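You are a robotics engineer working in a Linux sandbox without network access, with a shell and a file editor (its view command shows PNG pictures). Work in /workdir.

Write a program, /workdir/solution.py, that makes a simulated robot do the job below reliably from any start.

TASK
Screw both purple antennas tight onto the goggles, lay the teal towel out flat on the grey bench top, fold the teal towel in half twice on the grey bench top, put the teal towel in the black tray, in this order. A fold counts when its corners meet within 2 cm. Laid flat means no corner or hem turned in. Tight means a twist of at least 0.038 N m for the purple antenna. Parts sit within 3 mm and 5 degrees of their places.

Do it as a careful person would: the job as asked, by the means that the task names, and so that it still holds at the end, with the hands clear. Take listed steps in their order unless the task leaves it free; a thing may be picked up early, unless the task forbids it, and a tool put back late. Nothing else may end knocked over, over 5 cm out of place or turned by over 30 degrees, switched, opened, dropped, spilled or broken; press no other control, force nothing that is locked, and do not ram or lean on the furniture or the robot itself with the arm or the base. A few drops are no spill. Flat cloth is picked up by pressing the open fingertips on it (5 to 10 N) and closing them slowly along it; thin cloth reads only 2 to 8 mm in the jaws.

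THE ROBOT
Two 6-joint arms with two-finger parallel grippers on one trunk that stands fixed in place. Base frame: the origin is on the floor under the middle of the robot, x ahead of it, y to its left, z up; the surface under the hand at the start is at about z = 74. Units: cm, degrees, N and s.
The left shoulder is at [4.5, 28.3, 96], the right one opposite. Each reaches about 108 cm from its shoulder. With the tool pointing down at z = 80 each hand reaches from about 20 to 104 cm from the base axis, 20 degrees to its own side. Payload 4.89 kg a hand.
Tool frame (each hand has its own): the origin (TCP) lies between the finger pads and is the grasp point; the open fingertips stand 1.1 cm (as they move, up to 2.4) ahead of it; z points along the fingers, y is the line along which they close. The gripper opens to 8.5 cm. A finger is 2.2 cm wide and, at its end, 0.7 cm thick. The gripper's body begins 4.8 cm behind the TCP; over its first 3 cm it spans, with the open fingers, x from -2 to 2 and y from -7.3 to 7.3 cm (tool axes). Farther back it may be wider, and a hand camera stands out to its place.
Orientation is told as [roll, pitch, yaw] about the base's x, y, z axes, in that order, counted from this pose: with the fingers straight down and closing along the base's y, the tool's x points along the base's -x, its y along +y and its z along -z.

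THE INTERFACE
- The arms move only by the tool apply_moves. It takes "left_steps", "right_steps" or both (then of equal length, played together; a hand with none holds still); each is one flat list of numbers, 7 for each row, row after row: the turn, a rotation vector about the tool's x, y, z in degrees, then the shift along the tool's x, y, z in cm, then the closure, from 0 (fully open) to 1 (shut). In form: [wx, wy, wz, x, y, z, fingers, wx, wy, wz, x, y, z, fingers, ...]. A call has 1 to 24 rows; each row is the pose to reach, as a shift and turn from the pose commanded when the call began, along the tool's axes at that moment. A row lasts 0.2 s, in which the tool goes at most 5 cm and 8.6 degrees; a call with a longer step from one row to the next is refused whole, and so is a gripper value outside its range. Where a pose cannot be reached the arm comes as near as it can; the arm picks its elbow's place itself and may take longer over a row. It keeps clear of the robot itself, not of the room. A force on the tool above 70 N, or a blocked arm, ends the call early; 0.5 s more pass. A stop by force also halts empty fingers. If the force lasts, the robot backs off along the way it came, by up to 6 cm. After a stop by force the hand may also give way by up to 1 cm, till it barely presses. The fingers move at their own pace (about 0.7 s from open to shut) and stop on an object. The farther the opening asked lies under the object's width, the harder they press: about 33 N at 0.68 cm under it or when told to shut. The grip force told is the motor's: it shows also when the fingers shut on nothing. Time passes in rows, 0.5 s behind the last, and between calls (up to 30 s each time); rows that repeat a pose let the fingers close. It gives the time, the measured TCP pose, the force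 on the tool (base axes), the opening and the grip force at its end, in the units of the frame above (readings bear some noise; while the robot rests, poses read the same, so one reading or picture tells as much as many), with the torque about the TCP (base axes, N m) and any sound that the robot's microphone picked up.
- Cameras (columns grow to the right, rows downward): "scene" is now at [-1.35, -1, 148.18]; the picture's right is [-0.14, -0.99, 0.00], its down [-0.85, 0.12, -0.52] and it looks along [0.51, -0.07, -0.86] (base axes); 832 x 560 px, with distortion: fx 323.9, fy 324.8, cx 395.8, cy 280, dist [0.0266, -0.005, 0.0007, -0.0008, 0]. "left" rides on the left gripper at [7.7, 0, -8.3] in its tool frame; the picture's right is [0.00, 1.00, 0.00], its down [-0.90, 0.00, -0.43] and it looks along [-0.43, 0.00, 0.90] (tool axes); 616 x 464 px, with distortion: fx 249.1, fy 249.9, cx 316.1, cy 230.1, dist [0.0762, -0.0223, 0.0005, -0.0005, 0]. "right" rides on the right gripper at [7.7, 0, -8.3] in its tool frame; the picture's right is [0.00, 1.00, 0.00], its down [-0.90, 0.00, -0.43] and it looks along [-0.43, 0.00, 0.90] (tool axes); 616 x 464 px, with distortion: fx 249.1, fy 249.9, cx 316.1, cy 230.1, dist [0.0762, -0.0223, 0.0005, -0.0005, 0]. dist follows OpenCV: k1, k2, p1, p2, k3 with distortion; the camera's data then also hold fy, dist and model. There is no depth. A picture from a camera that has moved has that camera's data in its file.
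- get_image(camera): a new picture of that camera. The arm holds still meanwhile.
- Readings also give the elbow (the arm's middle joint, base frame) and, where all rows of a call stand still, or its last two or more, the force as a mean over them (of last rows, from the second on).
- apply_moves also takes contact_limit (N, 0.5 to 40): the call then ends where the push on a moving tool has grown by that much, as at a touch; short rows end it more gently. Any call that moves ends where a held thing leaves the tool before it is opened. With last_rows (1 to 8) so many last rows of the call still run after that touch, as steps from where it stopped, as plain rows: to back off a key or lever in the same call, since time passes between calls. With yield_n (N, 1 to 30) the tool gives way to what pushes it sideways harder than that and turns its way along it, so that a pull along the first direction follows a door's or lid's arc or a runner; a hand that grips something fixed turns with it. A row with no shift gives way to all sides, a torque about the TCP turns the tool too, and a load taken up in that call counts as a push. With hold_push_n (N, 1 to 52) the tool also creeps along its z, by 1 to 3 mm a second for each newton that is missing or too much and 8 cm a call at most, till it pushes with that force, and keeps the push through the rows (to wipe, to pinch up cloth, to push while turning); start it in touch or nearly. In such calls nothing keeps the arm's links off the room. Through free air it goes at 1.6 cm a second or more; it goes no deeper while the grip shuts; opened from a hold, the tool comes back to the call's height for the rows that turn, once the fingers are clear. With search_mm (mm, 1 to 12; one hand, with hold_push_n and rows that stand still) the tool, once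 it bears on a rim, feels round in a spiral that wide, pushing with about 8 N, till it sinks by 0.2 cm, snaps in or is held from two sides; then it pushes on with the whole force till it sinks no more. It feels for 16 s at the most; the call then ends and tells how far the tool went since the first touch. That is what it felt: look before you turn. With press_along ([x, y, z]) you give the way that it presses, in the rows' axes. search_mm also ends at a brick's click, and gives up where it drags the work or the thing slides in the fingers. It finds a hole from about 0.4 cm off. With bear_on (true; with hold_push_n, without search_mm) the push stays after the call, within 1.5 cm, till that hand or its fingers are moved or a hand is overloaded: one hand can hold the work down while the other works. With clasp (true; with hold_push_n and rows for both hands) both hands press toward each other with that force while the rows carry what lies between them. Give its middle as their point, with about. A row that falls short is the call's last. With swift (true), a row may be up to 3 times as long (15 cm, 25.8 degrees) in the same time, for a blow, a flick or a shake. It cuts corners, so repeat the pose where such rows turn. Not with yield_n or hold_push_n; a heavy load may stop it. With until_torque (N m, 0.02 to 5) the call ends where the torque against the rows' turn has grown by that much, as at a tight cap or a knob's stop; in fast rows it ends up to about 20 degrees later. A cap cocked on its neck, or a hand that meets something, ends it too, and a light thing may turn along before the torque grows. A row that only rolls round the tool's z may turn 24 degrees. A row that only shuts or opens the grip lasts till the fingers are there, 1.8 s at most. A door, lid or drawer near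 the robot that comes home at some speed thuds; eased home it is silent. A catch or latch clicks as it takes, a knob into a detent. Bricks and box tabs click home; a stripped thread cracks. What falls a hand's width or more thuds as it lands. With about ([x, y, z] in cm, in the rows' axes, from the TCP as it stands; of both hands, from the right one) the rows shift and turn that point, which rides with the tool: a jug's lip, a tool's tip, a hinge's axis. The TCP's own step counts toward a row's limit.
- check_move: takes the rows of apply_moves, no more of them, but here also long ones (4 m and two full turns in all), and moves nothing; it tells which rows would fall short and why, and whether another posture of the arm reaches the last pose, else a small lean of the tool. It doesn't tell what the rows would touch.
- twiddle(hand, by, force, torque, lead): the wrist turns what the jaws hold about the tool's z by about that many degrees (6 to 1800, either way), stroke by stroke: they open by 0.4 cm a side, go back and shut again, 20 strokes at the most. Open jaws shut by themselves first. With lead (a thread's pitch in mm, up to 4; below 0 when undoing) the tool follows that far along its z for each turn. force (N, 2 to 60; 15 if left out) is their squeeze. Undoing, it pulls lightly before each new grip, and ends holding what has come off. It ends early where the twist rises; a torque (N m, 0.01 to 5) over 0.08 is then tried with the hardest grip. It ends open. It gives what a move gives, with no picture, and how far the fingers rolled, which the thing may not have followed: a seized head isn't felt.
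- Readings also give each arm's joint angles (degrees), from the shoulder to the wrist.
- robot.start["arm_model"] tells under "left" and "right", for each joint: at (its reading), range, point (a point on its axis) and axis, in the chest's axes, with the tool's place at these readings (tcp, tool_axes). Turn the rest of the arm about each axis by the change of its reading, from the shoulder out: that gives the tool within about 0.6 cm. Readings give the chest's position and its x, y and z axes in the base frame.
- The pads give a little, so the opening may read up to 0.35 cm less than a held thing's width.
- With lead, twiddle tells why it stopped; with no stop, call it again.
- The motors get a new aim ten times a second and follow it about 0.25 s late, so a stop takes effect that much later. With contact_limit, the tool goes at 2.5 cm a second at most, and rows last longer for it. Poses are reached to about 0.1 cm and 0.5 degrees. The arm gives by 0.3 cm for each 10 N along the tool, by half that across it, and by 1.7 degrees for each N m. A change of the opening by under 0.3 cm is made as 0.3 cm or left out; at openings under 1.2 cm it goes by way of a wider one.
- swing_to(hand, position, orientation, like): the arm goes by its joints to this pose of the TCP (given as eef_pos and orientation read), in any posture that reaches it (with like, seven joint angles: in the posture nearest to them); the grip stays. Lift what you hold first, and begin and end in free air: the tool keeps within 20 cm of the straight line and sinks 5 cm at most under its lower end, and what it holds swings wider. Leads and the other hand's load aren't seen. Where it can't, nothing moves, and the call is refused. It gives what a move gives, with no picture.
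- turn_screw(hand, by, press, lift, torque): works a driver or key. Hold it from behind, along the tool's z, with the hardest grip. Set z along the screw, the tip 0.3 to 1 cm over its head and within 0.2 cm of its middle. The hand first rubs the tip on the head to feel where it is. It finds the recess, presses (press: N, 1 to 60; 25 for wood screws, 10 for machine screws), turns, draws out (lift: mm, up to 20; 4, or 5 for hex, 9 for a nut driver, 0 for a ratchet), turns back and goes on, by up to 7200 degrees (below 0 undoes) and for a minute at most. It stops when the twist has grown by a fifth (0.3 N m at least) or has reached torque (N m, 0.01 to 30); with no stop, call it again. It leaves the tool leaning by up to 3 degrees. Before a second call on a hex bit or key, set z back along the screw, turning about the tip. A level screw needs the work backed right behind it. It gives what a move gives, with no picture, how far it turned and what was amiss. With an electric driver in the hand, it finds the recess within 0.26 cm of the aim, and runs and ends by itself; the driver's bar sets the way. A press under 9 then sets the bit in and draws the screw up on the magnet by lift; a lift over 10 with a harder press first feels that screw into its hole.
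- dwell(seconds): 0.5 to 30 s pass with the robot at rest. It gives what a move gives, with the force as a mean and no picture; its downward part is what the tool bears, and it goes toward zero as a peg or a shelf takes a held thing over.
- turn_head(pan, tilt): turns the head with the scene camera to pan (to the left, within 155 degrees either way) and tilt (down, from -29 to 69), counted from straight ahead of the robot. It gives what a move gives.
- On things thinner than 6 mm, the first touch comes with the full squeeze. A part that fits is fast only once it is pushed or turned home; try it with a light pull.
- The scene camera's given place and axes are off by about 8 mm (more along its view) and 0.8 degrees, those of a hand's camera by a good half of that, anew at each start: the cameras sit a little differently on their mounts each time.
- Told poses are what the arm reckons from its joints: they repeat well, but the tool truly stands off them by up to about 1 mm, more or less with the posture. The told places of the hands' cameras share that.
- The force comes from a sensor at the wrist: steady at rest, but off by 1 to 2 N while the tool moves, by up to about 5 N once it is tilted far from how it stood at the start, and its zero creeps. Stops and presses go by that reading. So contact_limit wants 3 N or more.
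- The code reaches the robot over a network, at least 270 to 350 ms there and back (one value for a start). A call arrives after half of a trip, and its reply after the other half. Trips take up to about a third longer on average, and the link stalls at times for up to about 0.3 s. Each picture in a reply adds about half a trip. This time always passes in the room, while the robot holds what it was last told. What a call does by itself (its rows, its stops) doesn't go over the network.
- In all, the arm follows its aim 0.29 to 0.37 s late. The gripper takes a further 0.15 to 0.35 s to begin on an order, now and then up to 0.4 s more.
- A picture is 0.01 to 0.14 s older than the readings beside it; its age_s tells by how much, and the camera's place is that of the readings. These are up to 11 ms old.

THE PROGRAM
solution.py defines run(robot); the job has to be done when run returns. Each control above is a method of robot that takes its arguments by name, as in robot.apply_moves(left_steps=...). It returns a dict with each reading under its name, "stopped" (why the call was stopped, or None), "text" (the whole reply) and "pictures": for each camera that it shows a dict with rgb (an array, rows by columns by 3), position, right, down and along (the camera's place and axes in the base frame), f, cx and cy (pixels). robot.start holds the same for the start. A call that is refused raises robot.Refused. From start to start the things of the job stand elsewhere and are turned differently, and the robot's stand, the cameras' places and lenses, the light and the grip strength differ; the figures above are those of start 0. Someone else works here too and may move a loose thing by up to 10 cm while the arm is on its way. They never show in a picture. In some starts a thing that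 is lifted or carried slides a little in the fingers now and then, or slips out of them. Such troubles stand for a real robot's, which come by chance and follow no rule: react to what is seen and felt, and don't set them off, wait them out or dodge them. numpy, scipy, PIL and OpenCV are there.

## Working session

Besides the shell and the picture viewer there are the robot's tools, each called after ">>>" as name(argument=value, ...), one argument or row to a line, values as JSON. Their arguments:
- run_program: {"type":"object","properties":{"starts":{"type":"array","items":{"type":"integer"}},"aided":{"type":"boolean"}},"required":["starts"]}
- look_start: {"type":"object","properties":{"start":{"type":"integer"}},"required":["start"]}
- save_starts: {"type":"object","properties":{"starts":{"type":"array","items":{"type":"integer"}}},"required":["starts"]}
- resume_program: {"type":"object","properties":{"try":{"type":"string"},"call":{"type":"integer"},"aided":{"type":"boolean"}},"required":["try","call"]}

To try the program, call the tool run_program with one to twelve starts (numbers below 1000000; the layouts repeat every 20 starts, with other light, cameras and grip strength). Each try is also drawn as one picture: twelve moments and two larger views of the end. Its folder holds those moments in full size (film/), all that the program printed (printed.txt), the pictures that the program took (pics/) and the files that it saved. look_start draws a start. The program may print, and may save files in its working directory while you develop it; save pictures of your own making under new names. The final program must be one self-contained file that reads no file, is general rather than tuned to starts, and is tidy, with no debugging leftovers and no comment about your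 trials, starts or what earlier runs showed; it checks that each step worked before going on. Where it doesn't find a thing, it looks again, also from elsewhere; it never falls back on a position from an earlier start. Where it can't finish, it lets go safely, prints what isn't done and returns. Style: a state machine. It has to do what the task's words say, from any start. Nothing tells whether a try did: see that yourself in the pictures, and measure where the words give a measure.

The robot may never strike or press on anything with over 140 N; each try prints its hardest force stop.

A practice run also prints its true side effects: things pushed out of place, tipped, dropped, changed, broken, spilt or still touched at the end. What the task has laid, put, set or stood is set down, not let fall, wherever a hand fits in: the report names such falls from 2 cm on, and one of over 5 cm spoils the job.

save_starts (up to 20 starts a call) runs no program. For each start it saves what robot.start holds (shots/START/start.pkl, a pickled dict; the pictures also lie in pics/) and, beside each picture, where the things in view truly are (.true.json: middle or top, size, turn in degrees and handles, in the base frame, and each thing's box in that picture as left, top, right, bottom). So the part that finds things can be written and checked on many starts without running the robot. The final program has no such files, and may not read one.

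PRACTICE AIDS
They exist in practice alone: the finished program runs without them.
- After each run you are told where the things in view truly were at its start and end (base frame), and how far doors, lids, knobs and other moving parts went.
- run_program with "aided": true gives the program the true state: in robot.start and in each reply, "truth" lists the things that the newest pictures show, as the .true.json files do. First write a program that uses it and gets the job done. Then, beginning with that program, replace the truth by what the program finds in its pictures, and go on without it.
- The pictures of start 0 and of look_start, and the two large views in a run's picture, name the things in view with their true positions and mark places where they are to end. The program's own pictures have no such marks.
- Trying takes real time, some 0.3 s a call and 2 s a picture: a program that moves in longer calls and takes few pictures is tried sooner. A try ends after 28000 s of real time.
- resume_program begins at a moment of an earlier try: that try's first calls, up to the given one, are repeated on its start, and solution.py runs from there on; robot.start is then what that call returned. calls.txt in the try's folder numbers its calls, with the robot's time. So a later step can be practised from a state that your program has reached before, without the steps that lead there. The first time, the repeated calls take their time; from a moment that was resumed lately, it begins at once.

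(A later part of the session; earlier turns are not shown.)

```bash
cd /workdir; cat src/c_arms.py src/d_cloth.py
```

```text
# ---------------------------------------------------------------- the arms

class Pose:
    """A place and attitude of a TCP, with the jaws' opening."""

    def __init__(self, position, axes, opening):
        self.position, self.axes, self.opening = np.array(position, float), axes, float(opening)

    def but(self, position=None, axes=None, opening=None, shift=(0, 0, 0)):
        return Pose((self.position if position is None else np.array(position, float)) + shift,
                    self.axes if axes is None else axes, self.opening if opening is None else opening)


class Arms:
    """Moves the two hands between poses of the base frame and takes their pictures."""

    def __init__(self, robot):
        self.robot = robot
        self.reading = robot.dwell(seconds=0.5)
        self.aim = {hand: self.measured(hand) for hand in HANDS}
        self.mount = {}
        self.root = {hand: np.array([6.0, 42.0 * SIDE[hand], 0.0]) + self.reading["chest position"] for hand in HANDS}

    def measured(self, hand, opening=None):
        axes = Rotation.from_euler("xyz", self.reading[hand + "_orientation"], degrees=True).as_matrix()
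        return Pose(self.reading[hand + "_eef_pos"], axes @ FINGERS_DOWN,
                    min(self.width(hand), JAW_MAX) if opening is None else opening)

    def width(self, hand):
        return self.reading[hand + "_gripper_width"]

    def force(self, hand):
        return np.array(self.reading[hand + "_ft_force"], float)

    def yaw(self, hand):
        return split_attitude(self.aim[hand].axes)[0]

    def facing(self, hand, position):
        """The yaw at which the wrist stands in the middle of its range."""
        out = position[:2] - self.root[hand][:2]
        return azimuth(out) + SIDE[hand] * np.degrees(np.arcsin(min(1.0, WRIST_OFFSET / norm(out))))

    def wrist_turn(self, hand, position, yaw):
        return wrap(yaw - self.facing(hand, position))

    def easier_yaw(self, hand, place, yaw, later_place=None, later_turn=0.0):
        """The yaw or its opposite, whichever leaves the wrist more room here and after a later turn."""
        swing = 0.0 if later_place is None else wrap(self.facing(hand, later_place) - self.facing(hand, place))

        def strain(choice):
            now = self.wrist_turn(hand, place, choice)
            return max(abs(now), abs(now + later_turn - swing))

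        return min((yaw, yaw + 180.0), key=strain)

    def reaches(self, hand, position, axes=FINGERS_DOWN):
        wrist = position - HAND_LENGTH * axes[:, 2]
        across = at(heading(self.facing(hand, wrist) + 90.0), 0.0)
        wrist = wrist + WRIST_BACK * unit(np.cross(across, axes[:, 2])) + SIDE[hand] * WRIST_OFFSET * across
        return norm(wrist - self.root[hand]) < ARM_SPAN

    def upright(self, hand, position, yaw, opening):
        """A pose with the fingers down, or leaning outward as little as the arm's reach demands."""
        position = np.array(position, float)
        for tilt in range(0, 65, 5):
            axes = attitude(yaw, tilt, self.facing(hand, position))
            if self.reaches(hand, position, axes):
                return Pose(position, axes, opening)
        raise Setback("a place is out of reach")

    def paths(self, goals, step, least=1):
        """Rows that lead the hands through their poses in step, the wrists staying within their range."""
        goals = {hand: goal if isinstance(goal, list) else [goal] for hand, goal in goals.items()}
        rows, last = {hand: [] for hand in goals}, dict(self.aim)
        for k in range(max(map(len, goals.values()))):
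            legs, count = {}, least
            for hand, poses in goals.items():
                goal = poses[min(k, len(poses) - 1)]
                start, end = self.coordinates(hand, last[hand]), self.coordinates(hand, goal)
                legs[hand], last[hand] = (start, end - start), goal
                shift, rotation = norm((end - start)[:3]), norm((end - start)[3:6])
                only_rolls = len(goals) == 1 and norm((end - start)[:5]) < 1e-6
                count = max(count, int(np.ceil(max(shift / step, rotation / (22.0 if only_rolls else 7.6)))))
            for hand, (start, change) in legs.items():
                for q in start + change * np.arange(1, count + 1)[:, None] / count:
                    lean = Rotation.from_rotvec([q[3], q[4], 0], degrees=True).as_matrix()
                    rows[hand].append(Pose(q[:3], lean @ attitude(q[5]), q[6] if least > 1 else last[hand].opening))
        return rows

    def coordinates(self, hand, pose):
        yaw, tilt = split_attitude(pose.axes)
        yaw = self.facing(hand, pose.position) + self.wrist_turn(hand, pose.position, yaw)
        return np.concatenate([pose.position, tilt[:2], [yaw, pose.opening]])

    def numbers(self, hand, rows):
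        base, flat = self.aim[hand], []
        for row in rows:
            flat += [*Rotation.from_matrix(base.axes.T @ row.axes).as_rotvec(degrees=True),
                     *(base.axes.T @ (row.position - base.position)), np.clip(1 - row.opening / JAW_MAX, 0, 1)]
        return [float(value) for value in flat]

    def note(self, reply, hands=()):
        """Take in a reply; the named hands are aimed anew at where they stand."""
        self.reading = reply
        for hand in hands:
            self.aim[hand] = self.measured(hand, self.aim[hand].opening)
        return reply

    def rest(self, seconds=0.5, hands=()):
        self.note(self.robot.dwell(seconds=seconds), hands)

    def miss(self, hand, pose):
        """How far the hand stands from a pose: cm, degrees."""
        now = self.measured(hand)
        return np.array([norm(now.position - pose.position),
                         np.degrees(Rotation.from_matrix(now.axes.T @ pose.axes).magnitude())])

    def play(self, rows, **options):
        """Play the hands' rows together; returns why they ended early, or None."""
        length = len(next(iter(rows.values())))
        size = int(np.ceil(length / np.ceil(length / 24)))
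        for first in range(0, length, size):
            part = {hand: poses[first:first + size] for hand, poses in rows.items()}
            steps = {hand + "_steps": self.numbers(hand, poses) for hand, poses in part.items()}
            self.reading = reply = self.robot.apply_moves(**steps, **options)
            self.aim.update({hand: poses[-1] for hand, poses in part.items()})
            stopped = reply["stopped"]
            if stopped or "hold_push_n" in options:
                self.note(reply, part)
            elif any(np.any(self.miss(hand, self.aim[hand]) > (1.2, 4.0)) for hand in part):
                self.note(reply, part)
                stopped = "the arm fell short"
            if stopped:
                log("STOP", stopped[:140], reply["text"][:0 if "left the tool" in stopped else 900].replace("\n", " | "))  # dev
                return stopped
        return None

    def move(self, goals, step=4.5):
        """Move through free air; goals maps each hand to a pose or a list of poses."""
        stopped = self.play(self.paths(goals, step))
        if stopped:
            raise Setback("a move was stopped: " + stopped)

    def settle(self, goals):
        """Stand at these poses exactly, whatever the last touch left in the arms' aim."""
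        for _ in range(3):
            off = [hand for hand, pose in goals.items() if np.any(self.miss(hand, pose) > (0.12, 0.6))]
            if not off:
                return
            self.rest(hands=off)
            self.move({hand: goals[hand] for hand in off})

    def jaws(self, openings, rows=1, **options):
        goals = {hand: self.aim[hand].but(opening=width) for hand, width in openings.items()}
        return self.play(self.paths(goals, 1.0, least=rows), **options)

    def view(self, camera):
        return View(self.robot.get_image(camera=camera)["pictures"][camera], self.mount.get(camera))


# ---------------------------------------------------------------- seeing the towel

class Corner:
    """A tip of the towel's outline, with the way into the cloth."""

    def __init__(self, tip, inward, angle=90.0):
        self.tip, self.inward, self.angle = np.array(tip, float), unit(inward), angle


class Towel:
    """What one picture shows of the towel as it lies at a height."""

    SPACING = 0.1

    def __init__(self, view, z):
        self.view, self.z = view, z
        paint = cv2.morphologyEx(view.paint("teal").astype(np.uint8), cv2.MORPH_CLOSE, np.ones((3, 3), np.uint8))
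        paint = cv2.GaussianBlur(cv2.morphologyEx(paint, cv2.MORPH_OPEN, np.ones((3, 3), np.uint8)) * 255, (0, 0), 0.9)
        fine = cv2.resize(paint, None, fx=3, fy=3, interpolation=cv2.INTER_LINEAR) > 175
        contours = cv2.findContours(fine.astype(np.uint8), cv2.RETR_EXTERNAL, cv2.CHAIN_APPROX_NONE)[0]
        contours = [c for c in contours if cv2.contourArea(c) > 2000]
        if not contours:
            raise Setback("the towel is not in view")
        pixels = (max(contours, key=cv2.contourArea)[:, 0] - 1.0) / 3
        self.whole = bool(np.all(pixels > 2) and np.all(pixels < np.array(paint.shape[::-1]) - 3))
        ring = view.on_plane(pixels, z)
        self.area = cv2.contourArea(ring.astype(np.float32), oriented=True)
        if self.area < 0:
            ring, self.area = ring[::-1], -self.area
        ring = ndimage.gaussian_filter1d(ring, 2.0, axis=0, mode="wrap")
        arc = np.concatenate([[0], np.cumsum(np.minimum(np.linalg.norm(np.diff(ring, axis=0), axis=1), 2.0))])
        even = np.arange(0, arc[-1], self.SPACING)
        self.ring = np.column_stack([np.interp(even, arc, ring[:, 0]), np.interp(even, arc, ring[:, 1])])
        self.middle = (self.ring.min(axis=0) + self.ring.max(axis=0)) / 2

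    def distance(self, points):
        """How far points lie from the outline."""
        return spatial.cKDTree(self.ring).query(points)[0]

    def corners(self, chord=4.0):
        """The outline's outward corners."""
        count = int(chord / self.SPACING)
        ahead, behind = np.roll(self.ring, -count, axis=0) - self.ring, np.roll(self.ring, count, axis=0) - self.ring
        first = np.degrees(np.arctan2(ahead[:, 1], ahead[:, 0]))
        angle = (np.degrees(np.arctan2(behind[:, 1], behind[:, 0])) - first) % 360
        sharpest = angle == ndimage.minimum_filter1d(angle, 2 * count + 1, mode="wrap")
        return [Corner(self.ring[k], heading(first[k] + angle[k] / 2), angle[k])
                for k in np.flatnonzero(sharpest & (angle < 135))]

    def corner_near(self, expected, within=3.0):
        """The tip that points the same way as an expected corner and lies near it."""
        offsets = self.ring - expected.tip
        near = offsets[np.linalg.norm(offsets, axis=1) < within + 3.0]
        if len(near) > 20:
            across = heading(azimuth(expected.inward) + 90)
            depth = near @ expected.inward
            cap = near[depth < depth.min() + 1.2] @ across
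            tip = expected.tip + depth.min() * expected.inward + (cap.min() + cap.max()) / 2 * across
            if norm(tip - expected.tip) < within and np.ptp(cap) < 7.0:
                return Corner(tip, expected.inward, expected.angle)
        raise Setback("a corner of the towel is not where it was")

    def frame(self):
        """The corners, anticlockwise, of the four straight sides that fit the outline best."""
        box = cv2.boxPoints(cv2.minAreaRect(self.ring.astype(np.float32))).astype(float)
        if cv2.contourArea(box.astype(np.float32), oriented=True) < 0:
            box = box[::-1]
        lines = []
        for start, end in zip(box, np.roll(box, -1, axis=0)):
            along, inward = unit(end - start), heading(azimuth(end - start) + 90)
            run, depth = (self.ring - start) @ along / norm(end - start), (self.ring - start) @ inward
            side = (run > 0.15) & (run < 0.85) & (depth < 4.0)
            slope, gap = np.polyfit(run[side], depth[side], 1) if side.sum() > 20 else (0.0, 0.0)
            lines.append((start + gap * inward, end - start + slope * inward))
        return np.array([p + u * np.linalg.solve(np.column_stack([u, -v]), q - p)[0]
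                         for (p, u), (q, v) in zip(lines[-1:] + lines[:-1], lines)])

    def misfit(self, frame):
        """How far the outline strays from a frame at the worst, corners included."""
        border = frame.astype(np.float32)
        stray = max(abs(cv2.pointPolygonTest(border, tuple(map(float, p)), True)) for p in self.ring[::5])
        return max(stray, self.distance(frame).max() - 0.3)

    def shade(self, places):
        """How much darker the cloth is at these places than around them."""
        brightness = np.log(self.view.light)
        points = np.concatenate([places, np.full(places.shape[:-1] + (1,), self.z)], axis=-1)
        return sample(ndimage.gaussian_filter(brightness, 4.0) - brightness, self.view.project(points))

    def hem_shows(self, start, end):
        """The share of a line along which a hem shows, as the outline or as a shadow on cloth below."""
        line = start + np.linspace(0.1, 0.9, 40)[:, None] * (end - start)
        strip = line[:, None] + np.linspace(-2.8, 2.8, 29)[:, None] * heading(azimuth(end - start) + 90)
        inside = self.distance(strip) > 0.8
        return float(np.mean(((self.shade(strip) * inside).max(axis=1) > 0.03) | (self.distance(line) < 1.6)))

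    def creased(self, frame, margin=2.2):
        """The area within a frame, away from its sides, that the shadows of hems and creases cover."""
        first, second = frame[1] - frame[0], frame[3] - frame[0]
        a, b = np.meshgrid(*(np.arange(margin, norm(side) - margin, 0.25) / norm(side) for side in (first, second)))
        places = frame[0] + a[..., None] * first + b[..., None] * second
        places += (a * b)[..., None] * (frame[2] - frame[1] - second)
        return float(np.sum(self.shade(places) > 0.04)) * 0.25 ** 2

    def long_hems(self):
        """Pairs of corners that a long hem joins, the cloth to the left of the way from first to second."""
        corners, hems = self.corners(), []
        for first, second in itertools.permutations(corners, 2):
            way = azimuth(second.tip - first.tip)
            leans = wrap(azimuth(first.inward) - way), wrap(way + 180 - azimuth(second.inward))
            fits = abs(norm(second.tip - first.tip) - TOWEL_LONG) < 3.5 and all(-5 < lean < 75 for lean in leans)
            if fits and any(c.angle > 75 and abs(lean - c.angle / 2) < 14 for c, lean in zip((first, second), leans)):
                hems.append((self.hem_shows(first.tip, second.tip), first, second))
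        return sorted(hems, key=lambda hem: -hem[0])


def sides_of(frame):
    return np.linalg.norm(np.roll(frame, -1, axis=0) - frame, axis=1)


def corner_of(frame, k):
    return Corner(frame[k % 4], unit(frame[(k + 1) % 4] - frame[k % 4]) + unit(frame[(k - 1) % 4] - frame[k % 4]))
```

```bash
cd /workdir; cat src/g_towel.py
```

```text
# ---------------------------------------------------------------- handling the towel

class TowelWork:
    """Pinches, hangs, lays, folds and stows the towel in the free lane of the bench."""

    def __init__(self, arms, site):
        self.arms, self.site = arms, site
        self.span, self.yaws = 0.0, {}

    def height(self, clearance):
        """The TCP's height at which shut fingertips stand this far over the bench."""
        return self.site.z + TIP_SHUT + clearance

    def park(self, hand):
        return {hand: Pose(at(self.site.parking[hand], self.site.z + 30), attitude(), JAW_MAX)}

    def look(self, place, height=38.0):
        """See the whole towel from above."""
        for _ in range(3):
            above = self.arms.upright(LEFT, at(place - (3.0, 0.0), self.site.z + height), 0.0, JAW_MAX)
            self.arms.move({LEFT: above, **self.park(RIGHT)})
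            towel = Towel(self.arms.view(LEFT), self.site.z + CLOTH)
            if towel.whole and norm(towel.middle - place) < 12.0:
                break
            place = towel.middle
        log("LOOK", towel.middle.round(1), tw(self.arms))  # dev
        return towel

    def holds(self, hand):
        return self.arms.aim[hand].opening < 0.1 < self.arms.width(hand)

    def confirm(self, hands):
        if not all(self.holds(hand) for hand in hands):
            raise Setback("the towel is not in the fingers")

    def pinch(self, corners, yaws, layers, bite, trust=False):
        """Look at each corner from close by, press the open fingers down beside it and shut them."""
        arms, opening = self.arms, min(2 * bite + 3.8, JAW_MAX)

        def poses(z):
            return {hand: Pose(at(corner.tip + (bite if corner.angle > 75 else max(bite, SHARP)) * corner.inward, z), attitude(yaws[hand]), opening)
                    for hand, corner in corners.items()}

        arms.move({hand: arms.upright(hand, pose.position, yaws[hand], opening)
                   for hand, pose in poses(self.site.z + 13).items()})
        corners = corners if trust and arms.view(LEFT) else {hand: Towel(arms.view(hand), self.site.z + layers * CLOTH).corner_near(corner)
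                   for hand, corner in corners.items()}
        floor = self.site.z + tip_length(opening)
        free = {hand: arms.force(hand)[2] for hand in corners}
        arms.move({hand: [high, low] for (hand, high), low
                   in zip(poses(floor + 5).items(), poses(floor + layers * CLOTH).values())}, step=3.0)
        for _ in range(4):
            arms.play({hand: [arms.aim[hand]] * 4 for hand in corners}, hold_push_n=7)
            log("  pressed", ["%.2f %.1f" % (arms.aim[h].position[2] - floor, arms.force(h)[2] - free[h]) for h in corners], arms.reading["t"])  # dev
            if all(arms.force(hand)[2] - free[hand] > 3.0 for hand in corners):
                break
        self.shut(corners, opening)
        for h, c in corners.items(): d = min(np.array(tw(arms)[0]) - arms.aim[h].position, key=norm); log("PQ", h, layers, bite, "ang %.0f w %.2f along %.1f lat %.1f z %.1f" % (c.angle, arms.width(h), d[:2] @ c.inward, np.cross(c.inward, d[:2]), d[2]))  # dev
        log("PINCH", [(h, c.tip.round(1), arms.width(h)) for h, c in corners.items()], "t", arms.reading["t"], tw(arms))  # dev
        self.confirm(corners)
        return corners

    def shut(self, corners, opening):
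        """Shut the fingers slowly along the bench, rising as they lengthen, and lift what they have gathered."""
        arms, hands = self.arms, list(corners)
        pressed = {hand: arms.aim[hand].but(shift=-tip_length(opening) * UP) for hand in hands}
        for _ in range(4):
            widths = [*np.arange(max(map(arms.width, hands)) - 0.45, 1.2, -0.45), *[0.0] * 5]
            rolls = [0.1 * (-1) ** k for k in range(len(widths) - 1)] + [0.0]
            if not arms.play({hand: [pose.but(shift=tip_length(before) * UP, opening=width, axes=turn(UP, roll) @ pose.axes)
                                     for before, width, roll in zip([opening] + widths, widths, rolls)]
                              for hand, pose in pressed.items()}):
                break
        log("  shut", ["%.2f %.1f" % (arms.measured(h).position[2] - 76.4, arms.force(h)[2]) for h in hands], arms.reading["t"])  # dev
        for _ in range(3):
            if not arms.play({hand: [arms.aim[hand].but(shift=rise * UP, opening=0.0) for rise in (1.0, 2.5)]
                              for hand in hands}):
                break
        arms.note(arms.reading, hands)

    def release(self, hands):
        self.arms.jaws(dict.fromkeys(hands, 4.5), rows=3)
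        self.arms.move({hand: self.arms.aim[hand].but(shift=12 * UP) for hand in hands})

    def link_hands(self, span):
        """From now on both hands keep this span and turn with the line between them."""
        line = self.line()[1]
        self.span, self.yaws = span, {hand: self.arms.yaw(hand) - line for hand in HANDS}

    def line(self):
        """The middle between the hands, the azimuth from the right to the left one, and their span."""
        left, right = (self.arms.aim[hand].position for hand in HANDS)
        return (left + right) / 2, azimuth(left - right), norm((left - right)[:2])

    def tauten(self, length, stride=0.5):
        """Part the hands until the hem between them is just straight."""
        arms, pulls = self.arms, []
        middle, line, span = self.line()
        for self.span in np.arange(min(span, length - 0.5) - 0.2, length + 0.3, stride):
            self.carry([(middle[:2], middle[2] - self.height(0.0), line)])
            pulls.append((arms.force(RIGHT) - arms.force(LEFT))[:2] @ heading(line) / 2)
            if pulls[-1] > min(pulls) + 1.0:
                self.span -= 0.4
                break
        log("TAUT", "%.1f -> %.1f" % (span, self.span), np.round(pulls, 1), [arms.width(h) for h in HANDS])  # dev

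    def carry(self, stations, step=3.5):
        """Lead the linked hands through stations: their middle (x, y), their clearance, their line's azimuth."""
        middle, line, _ = self.line()
        last, goals = np.append(middle, line), {hand: [] for hand in HANDS}
        for place, clearance, line in stations:
            station = np.array([*place, self.height(clearance), last[3] + wrap(line - last[3])])
            for q in np.linspace(last, station, 2 + int(abs(station[3] - last[3]) / 15))[1:]:
                for hand in HANDS:
                    position = q[:3] + at(SIDE[hand] * self.span / 2 * heading(q[3]), 0.0)
                    goals[hand].append(self.arms.upright(hand, position, q[3] + self.yaws[hand], 0.0))
            last = station
        self.arms.move(goals, step)
        self.confirm(HANDS)

    def take_edge(self, corners, layers, bite, later_middle):
        """Pinch two corners that will hang side by side, the right hand's on the right."""
        turning = wrap(90.0 - azimuth(corners[LEFT].tip - corners[RIGHT].tip))
        half = norm(corners[LEFT].tip - corners[RIGHT].tip) / 2
        yaws = {}
        for hand, corner in corners.items():
            later = later_middle + (0.0, SIDE[hand] * half)
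            yaws[hand] = azimuth(corner.inward)
            if abs(self.arms.wrist_turn(hand, later, yaws[hand] + turning)) > 110:
                yaws[hand] = self.arms.easier_yaw(hand, corner.tip, yaws[hand], later, turning)
        self.pinch(corners, yaws, layers, bite)
        self.link_hands(self.line()[2])

    # Spreading.

    def free_corner(self, towel):
        """The most corner-like tip of a heap that the left hand can take without touching anything else."""
        def merit(corner):
            return min(self.site.clearance(corner.tip), 12.0) - abs(corner.angle - 85.0) / 15.0

        corners = [corner for corner in towel.corners()
                   if self.arms.reaches(LEFT, at(corner.tip, self.height(3.0))) and self.site.clearance(corner.tip) > 5.0]
        if not corners:
            raise Setback("no corner of the towel can be reached")
        return max(corners, key=merit)

    def draw_out(self, corner, bite):
        """Hang the towel from a corner and lay it along the lane; the far end is a corner. Returns that end."""
        arms, site = self.arms, self.site
        start, lane = np.array([site.near + 2.0, site.right - 3.0]), 68.0
        way = heading(lane)
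        turning = wrap(lane + 180.0 - azimuth(corner.inward))
        yaw = arms.easier_yaw(LEFT, corner.tip, azimuth(corner.inward), start + 30 * way, turning)
        corner = self.pinch({LEFT: corner}, {LEFT: yaw}, 2, bite)[LEFT]
        yaw_laid = yaw + turning
        arms.move({LEFT: [arms.upright(LEFT, at(corner.tip + (0.0, 4.0), self.height(24.0)), yaw, 0.0),
                          arms.upright(LEFT, at(start + 6 * way, self.height(50.0)), yaw_laid, 0.0),
                          arms.upright(LEFT, at(start, self.height(56.0)), yaw_laid, 0.0)]})
        self.confirm([LEFT])
        log(" hang", start, tw(arms))  # dev
        arms.move({LEFT: [arms.upright(LEFT, at(start + run * way, self.height(clearance)), yaw_laid, 0.0)
                          for run, clearance in ((16.0, 49.0), (32.0, 37.0), (62.0, 7.0), (68.0, 2.0))]}, step=4.0)
        self.confirm([LEFT])
        arms.move({RIGHT: arms.upright(RIGHT, at(start + 18 * way, site.z + 24.0), lane, JAW_MAX)})
        towel, held = Towel(arms.view(RIGHT), site.z + CLOTH), arms.aim[LEFT].position[:2]
        tail = max(towel.corners(), key=lambda c: norm(c.tip - held), default=None)
        if tail is None:
            raise Setback("the towel's far end is not in view")
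        log("TAIL", tail.tip.round(1), "%.0f %.0f len %.1f" % (tail.angle, azimuth(tail.inward), norm(tail.tip - held)), tw(arms))  # dev
        return tail, norm(tail.tip - held)

    def lay_diagonal(self, tail):
        """With one corner in the left hand, take the opposite one and lay the towel out between them."""
        arms, site = self.arms, self.site
        self.pinch({RIGHT: tail}, {RIGHT: azimuth(tail.inward)}, 1, bite=0.8)
        self.link_hands(self.line()[2])
        end = np.array([site.near + 1.0, site.right])
        line = next((line for line in range(90, 55, -5)
                     if arms.reaches(RIGHT, at(end + (TOWEL_SHORT + 1) * heading(line - 56), self.height(2.0)))), 60)
        middle, back = end + 25 * heading(line), heading(line - 90)
        self.carry([(middle + 16 * back, 27.0, line), (middle + 32 * back, 25.0, line)], step=4.5)
        self.tauten(np.hypot(TOWEL_LONG, TOWEL_SHORT) - 1.5, 1.2)
        self.carry([(middle + run * back, clearance, line) for run, clearance in ((25, 19), (6, 4), (0, 0.7))])
        self.release(HANDS)

    def lay_flat(self, first, second):
        """Hang the towel from the corners of a long hem and draw it onto the bench."""
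        site = self.site
        outward = first.tip[1] < second.tip[1]
        corners = {RIGHT: first, LEFT: second} if outward else {LEFT: first, RIGHT: second}
        way = np.array([1.0 if outward else -1.0, 0.0])
        end = np.array([site.near, site.right]) + (TOWEL_SHORT if outward else 1.0, TOWEL_LONG / 2)
        start = end - (TOWEL_SHORT + 9) * way
        self.take_edge(corners, 1, BITE, start)
        middle, line, _ = self.line()
        self.carry([(middle[:2], 12.0, line), (start + 8 * way, TOWEL_SHORT + 6, 90), (start, TOWEL_SHORT + 2, 90)], step=4.5)
        self.tauten(TOWEL_LONG)
        self.carry([(start + 12 * way, TOWEL_SHORT - 4, 90), (end - 5 * way, 4.0, 90), (end, 0.5, 90)], step=3.0)
        log("LAID", [self.arms.measured(h).position for h in HANDS], tw(self.arms))  # dev
        self.release(HANDS)

    # Folding and stowing.

    def right_end(self, frame, length):
        """The index of the frame's corner that begins its right-hand end, an end between sides of this length."""
        ends = [k for k in range(4) if abs(sides_of(frame)[k - 1] - length) < 3.5]
        return min(ends, key=lambda k: frame[k, 1] + frame[(k + 1) % 4, 1])

    def fold_once(self, frame):
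        """Hang the towel from a short hem, lay half of it down and the other half back on it."""
        arms, site = self.arms, self.site
        k = self.right_end(frame, TOWEL_LONG)
        start = np.array([max(site.front - 0.5, 29.0), max(site.right - 3.0, 1.0) + TOWEL_SHORT / 2])
        ahead = np.array([1.0, 0.0])
        self.take_edge({LEFT: corner_of(frame, k), RIGHT: corner_of(frame, k + 1)}, 1, BITE, start)
        middle, line, _ = self.line()
        self.carry([(middle[:2] + 3 * heading(line - 90), 14.0, line)], step=4.5)
        self.yaws = {hand: yaw - SIDE[hand] * TOE for hand, yaw in self.yaws.items()}
        self.carry([(start + 6 * ahead, TOWEL_LONG + 4, 90), (start, TOWEL_LONG + 2, 90)], step=4.5)
        self.tauten(TOWEL_SHORT)
        log(" hang", start, tw(arms))  # dev
        self.carry([(start + run * ahead, clearance, 90)
                    for run, clearance in ((6, TOWEL_LONG - 6), (28, 23), (42, 17), (24, 12), (18, 8.5))])
        tips = {}
        for hand in HANDS:
            expected = Corner(start + (9.0, SIDE[hand] * TOWEL_SHORT / 2), (1.0, -SIDE[hand]))
            tips[hand] = Towel(arms.view(hand), site.z + CLOTH).corner_near(expected, within=9.0).tip
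        log("UNDER", tips, tw(arms))  # dev
        line = azimuth(tips[LEFT] - tips[RIGHT])
        end, back = tips[LEFT] + (DELTA - self.span / 2) * heading(line), heading(line - 90)
        self.carry([(end + 4 * back, 5.0, line), (end + 1.0 * back, 2.1, line), (end - 0.2 * back, 0.6, line)], step=1.5)
        log("PLACED", [arms.measured(h).position for h in HANDS], tw(arms))  # dev
        self.release(HANDS)

    def fold_again(self, frame):
        """Bring the right-hand end of the folded towel over onto its left-hand end; returns the open corner."""
        arms, site = self.arms, self.site
        k = self.right_end(frame, TOWEL_SHORT)
        corners = {LEFT: corner_of(frame, k), RIGHT: corner_of(frame, k + 1)}
        if MODE == 0: del corners[RIGHT]
        yaws = {hand: azimuth(corner.inward) for hand, corner in corners.items()}
        corners[LEFT].tip = corners[LEFT].tip
        self.pinch(corners, yaws, 2, 1.0)
        first = {hand: arms.aim[hand].position[:2] for hand in corners}
        way, across = unit(frame[k - 1] - frame[k] + frame[(k + 2) % 4] - frame[(k + 1) % 4]), unit(frame[(k + 1) % 4] - frame[k])

        def arc(stations):
            arms.move({hand: [arms.upright(hand, at(first[hand] + shift + (extra * way + (0.2 + extra ** 2 / 38) * across) * (hand == LEFT) - 0.2 * across * (hand == RIGHT), self.height(clearance)), yaws[hand], 0.0)
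                              for shift, clearance, extra in stations] for hand in corners}, step=2.5)
            self.confirm(corners)

        arc([(2 * way, 5.5, 0), (6 * way, 10.0, 0), (11 * way, 12.5, 0), (16 * way, 11.5, 0)])
        tip = Towel(arms.view(LEFT), site.z + 2 * CLOTH).corner_near(corner_of(frame, k - 1)).tip
        log("UNDER2", tip, tw(arms))  # dev
        def report(name): c = np.array(tw(arms)[0]); log(name, " ".join("%s(%.1f %.1f %.1f)" % (n, (c[i, :2] - tip) @ way, (c[i, :2] - tip) @ across, c[i, 2] - 74) for n, i in zip("CDBA", order)))
        c = np.array(tw(arms)[0]); order = np.argsort(c[:, 2])[[0, 1, 3, 2]]
        end = tip - 7.0 * way + 0.7 * across - first[LEFT] + (MODE == 2) * 2.0 * across
        arc([(end - 2.5 * way, 8.5, 4.0), (end, 3.5, 6.0)])
        log("PLACED2", [arms.measured(h).position for h in HANDS], tw(arms))  # dev
        self.release(corners)
        arms.move({LEFT: Pose(at(tip + 5 * way + 2 * across, site.z + 16), attitude(azimuth(across - way)), 5.0), **self.park(RIGHT)})
        arms.view(LEFT); report("OVER")
        c = np.array(tw(arms)[0]); B, A = c[order[2], :2], c[order[3], :2]
        corner = Corner(A, across - way)
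        self.pinch({LEFT: corner}, {LEFT: azimuth(corner.inward)}, 2, 0.8, trust=True); report("GRIP")
        held = arms.aim[LEFT]
        end = tip - 0.3 * way + 0.4 * across
        arms.move({LEFT: [held.but(at(end + run * way, self.height(clearance))) for run, clearance in ((2, 5.5), (-4, 8.5), (-1.2, 3.5), (0, 1.7))]}, step=2.0)
        report("SET"); self.release([LEFT]); report("FOLD2")
        self.order = order
        return tip

    def stow(self, frame, open_corner):
        """Carry the folded towel by the corner where its four corners meet and draw it into the tray."""
        arms, site = self.arms, self.site
        k = int(np.argmin(np.linalg.norm(frame - open_corner, axis=1)))
        corner, diagonal = corner_of(frame, k), frame[(k + 2) % 4] - frame[k]
        long_side = max((frame[(k + 1) % 4] - frame[k], frame[k - 1] - frame[k]), key=norm)
        turning = wrap(site.tray_heading + 180.0 - azimuth(long_side))
        trail = heading(azimuth(diagonal) + turning)
        bite, length = SBITE, norm(diagonal)
        end = site.tray - (length / 2 - 1.2) * trail
        yaw = arms.easier_yaw(RIGHT, corner.tip, azimuth(corner.inward), end, turning)
        arms.move(self.park(LEFT))
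        self.pinch({RIGHT: corner}, {RIGHT: yaw}, 4, bite)
        here, start = arms.aim[RIGHT].position[:2], end + (length - 4) * trail

        def pose(place, clearance, angle):
            return arms.upright(RIGHT, at(place, self.height(clearance)), angle, 0.0)

        arms.move({RIGHT: [pose(here + 0.3 * diagonal, 0.6 * length, yaw), pose(here + 0.5 * diagonal, length + 12, yaw),
                           pose(start, length + 12, yaw + turning), pose(start, length + 1, yaw + turning)]}, step=3.5)
        self.confirm([RIGHT])
        arms.view("scene")  # dev
        log(" hang", tw(arms))  # dev
        arms.move({RIGHT: [pose(start - 6 * trail, length - 6, yaw + turning), pose(end + 3 * trail, 4.5, yaw + turning),
                           pose(end, 1.0, yaw + turning)]}, step=2.5)
        def report(name): c = np.array(tw(arms)[0]); log(name, " ".join("%s(%.1f %.1f %.1f)" % (n, (c[i, :2] - end) @ trail, np.cross(trail, c[i, :2] - end), c[i, 2] - 74) for n, i in zip("CDBA", self.order)), "max %.1f" % spatial.distance.pdist(c[:, :2]).max())
        report("STOWED"); self.release([RIGHT]); report("FREE")
        arms.move({RIGHT: [pose(end + 2.2 * trail, 8, yaw + turning), pose(end + 2.2 * trail, 4.5, yaw + turning)]})
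        arms.play({RIGHT: [pose(end + 2.2 * trail, z, yaw + turning) for z in np.arange(4.2, 1.6, -0.3)]}, contact_limit=3)
        arms.move({RIGHT: pose(end + 2.2 * trail, 9, yaw + turning)}); report("PATTED")
```

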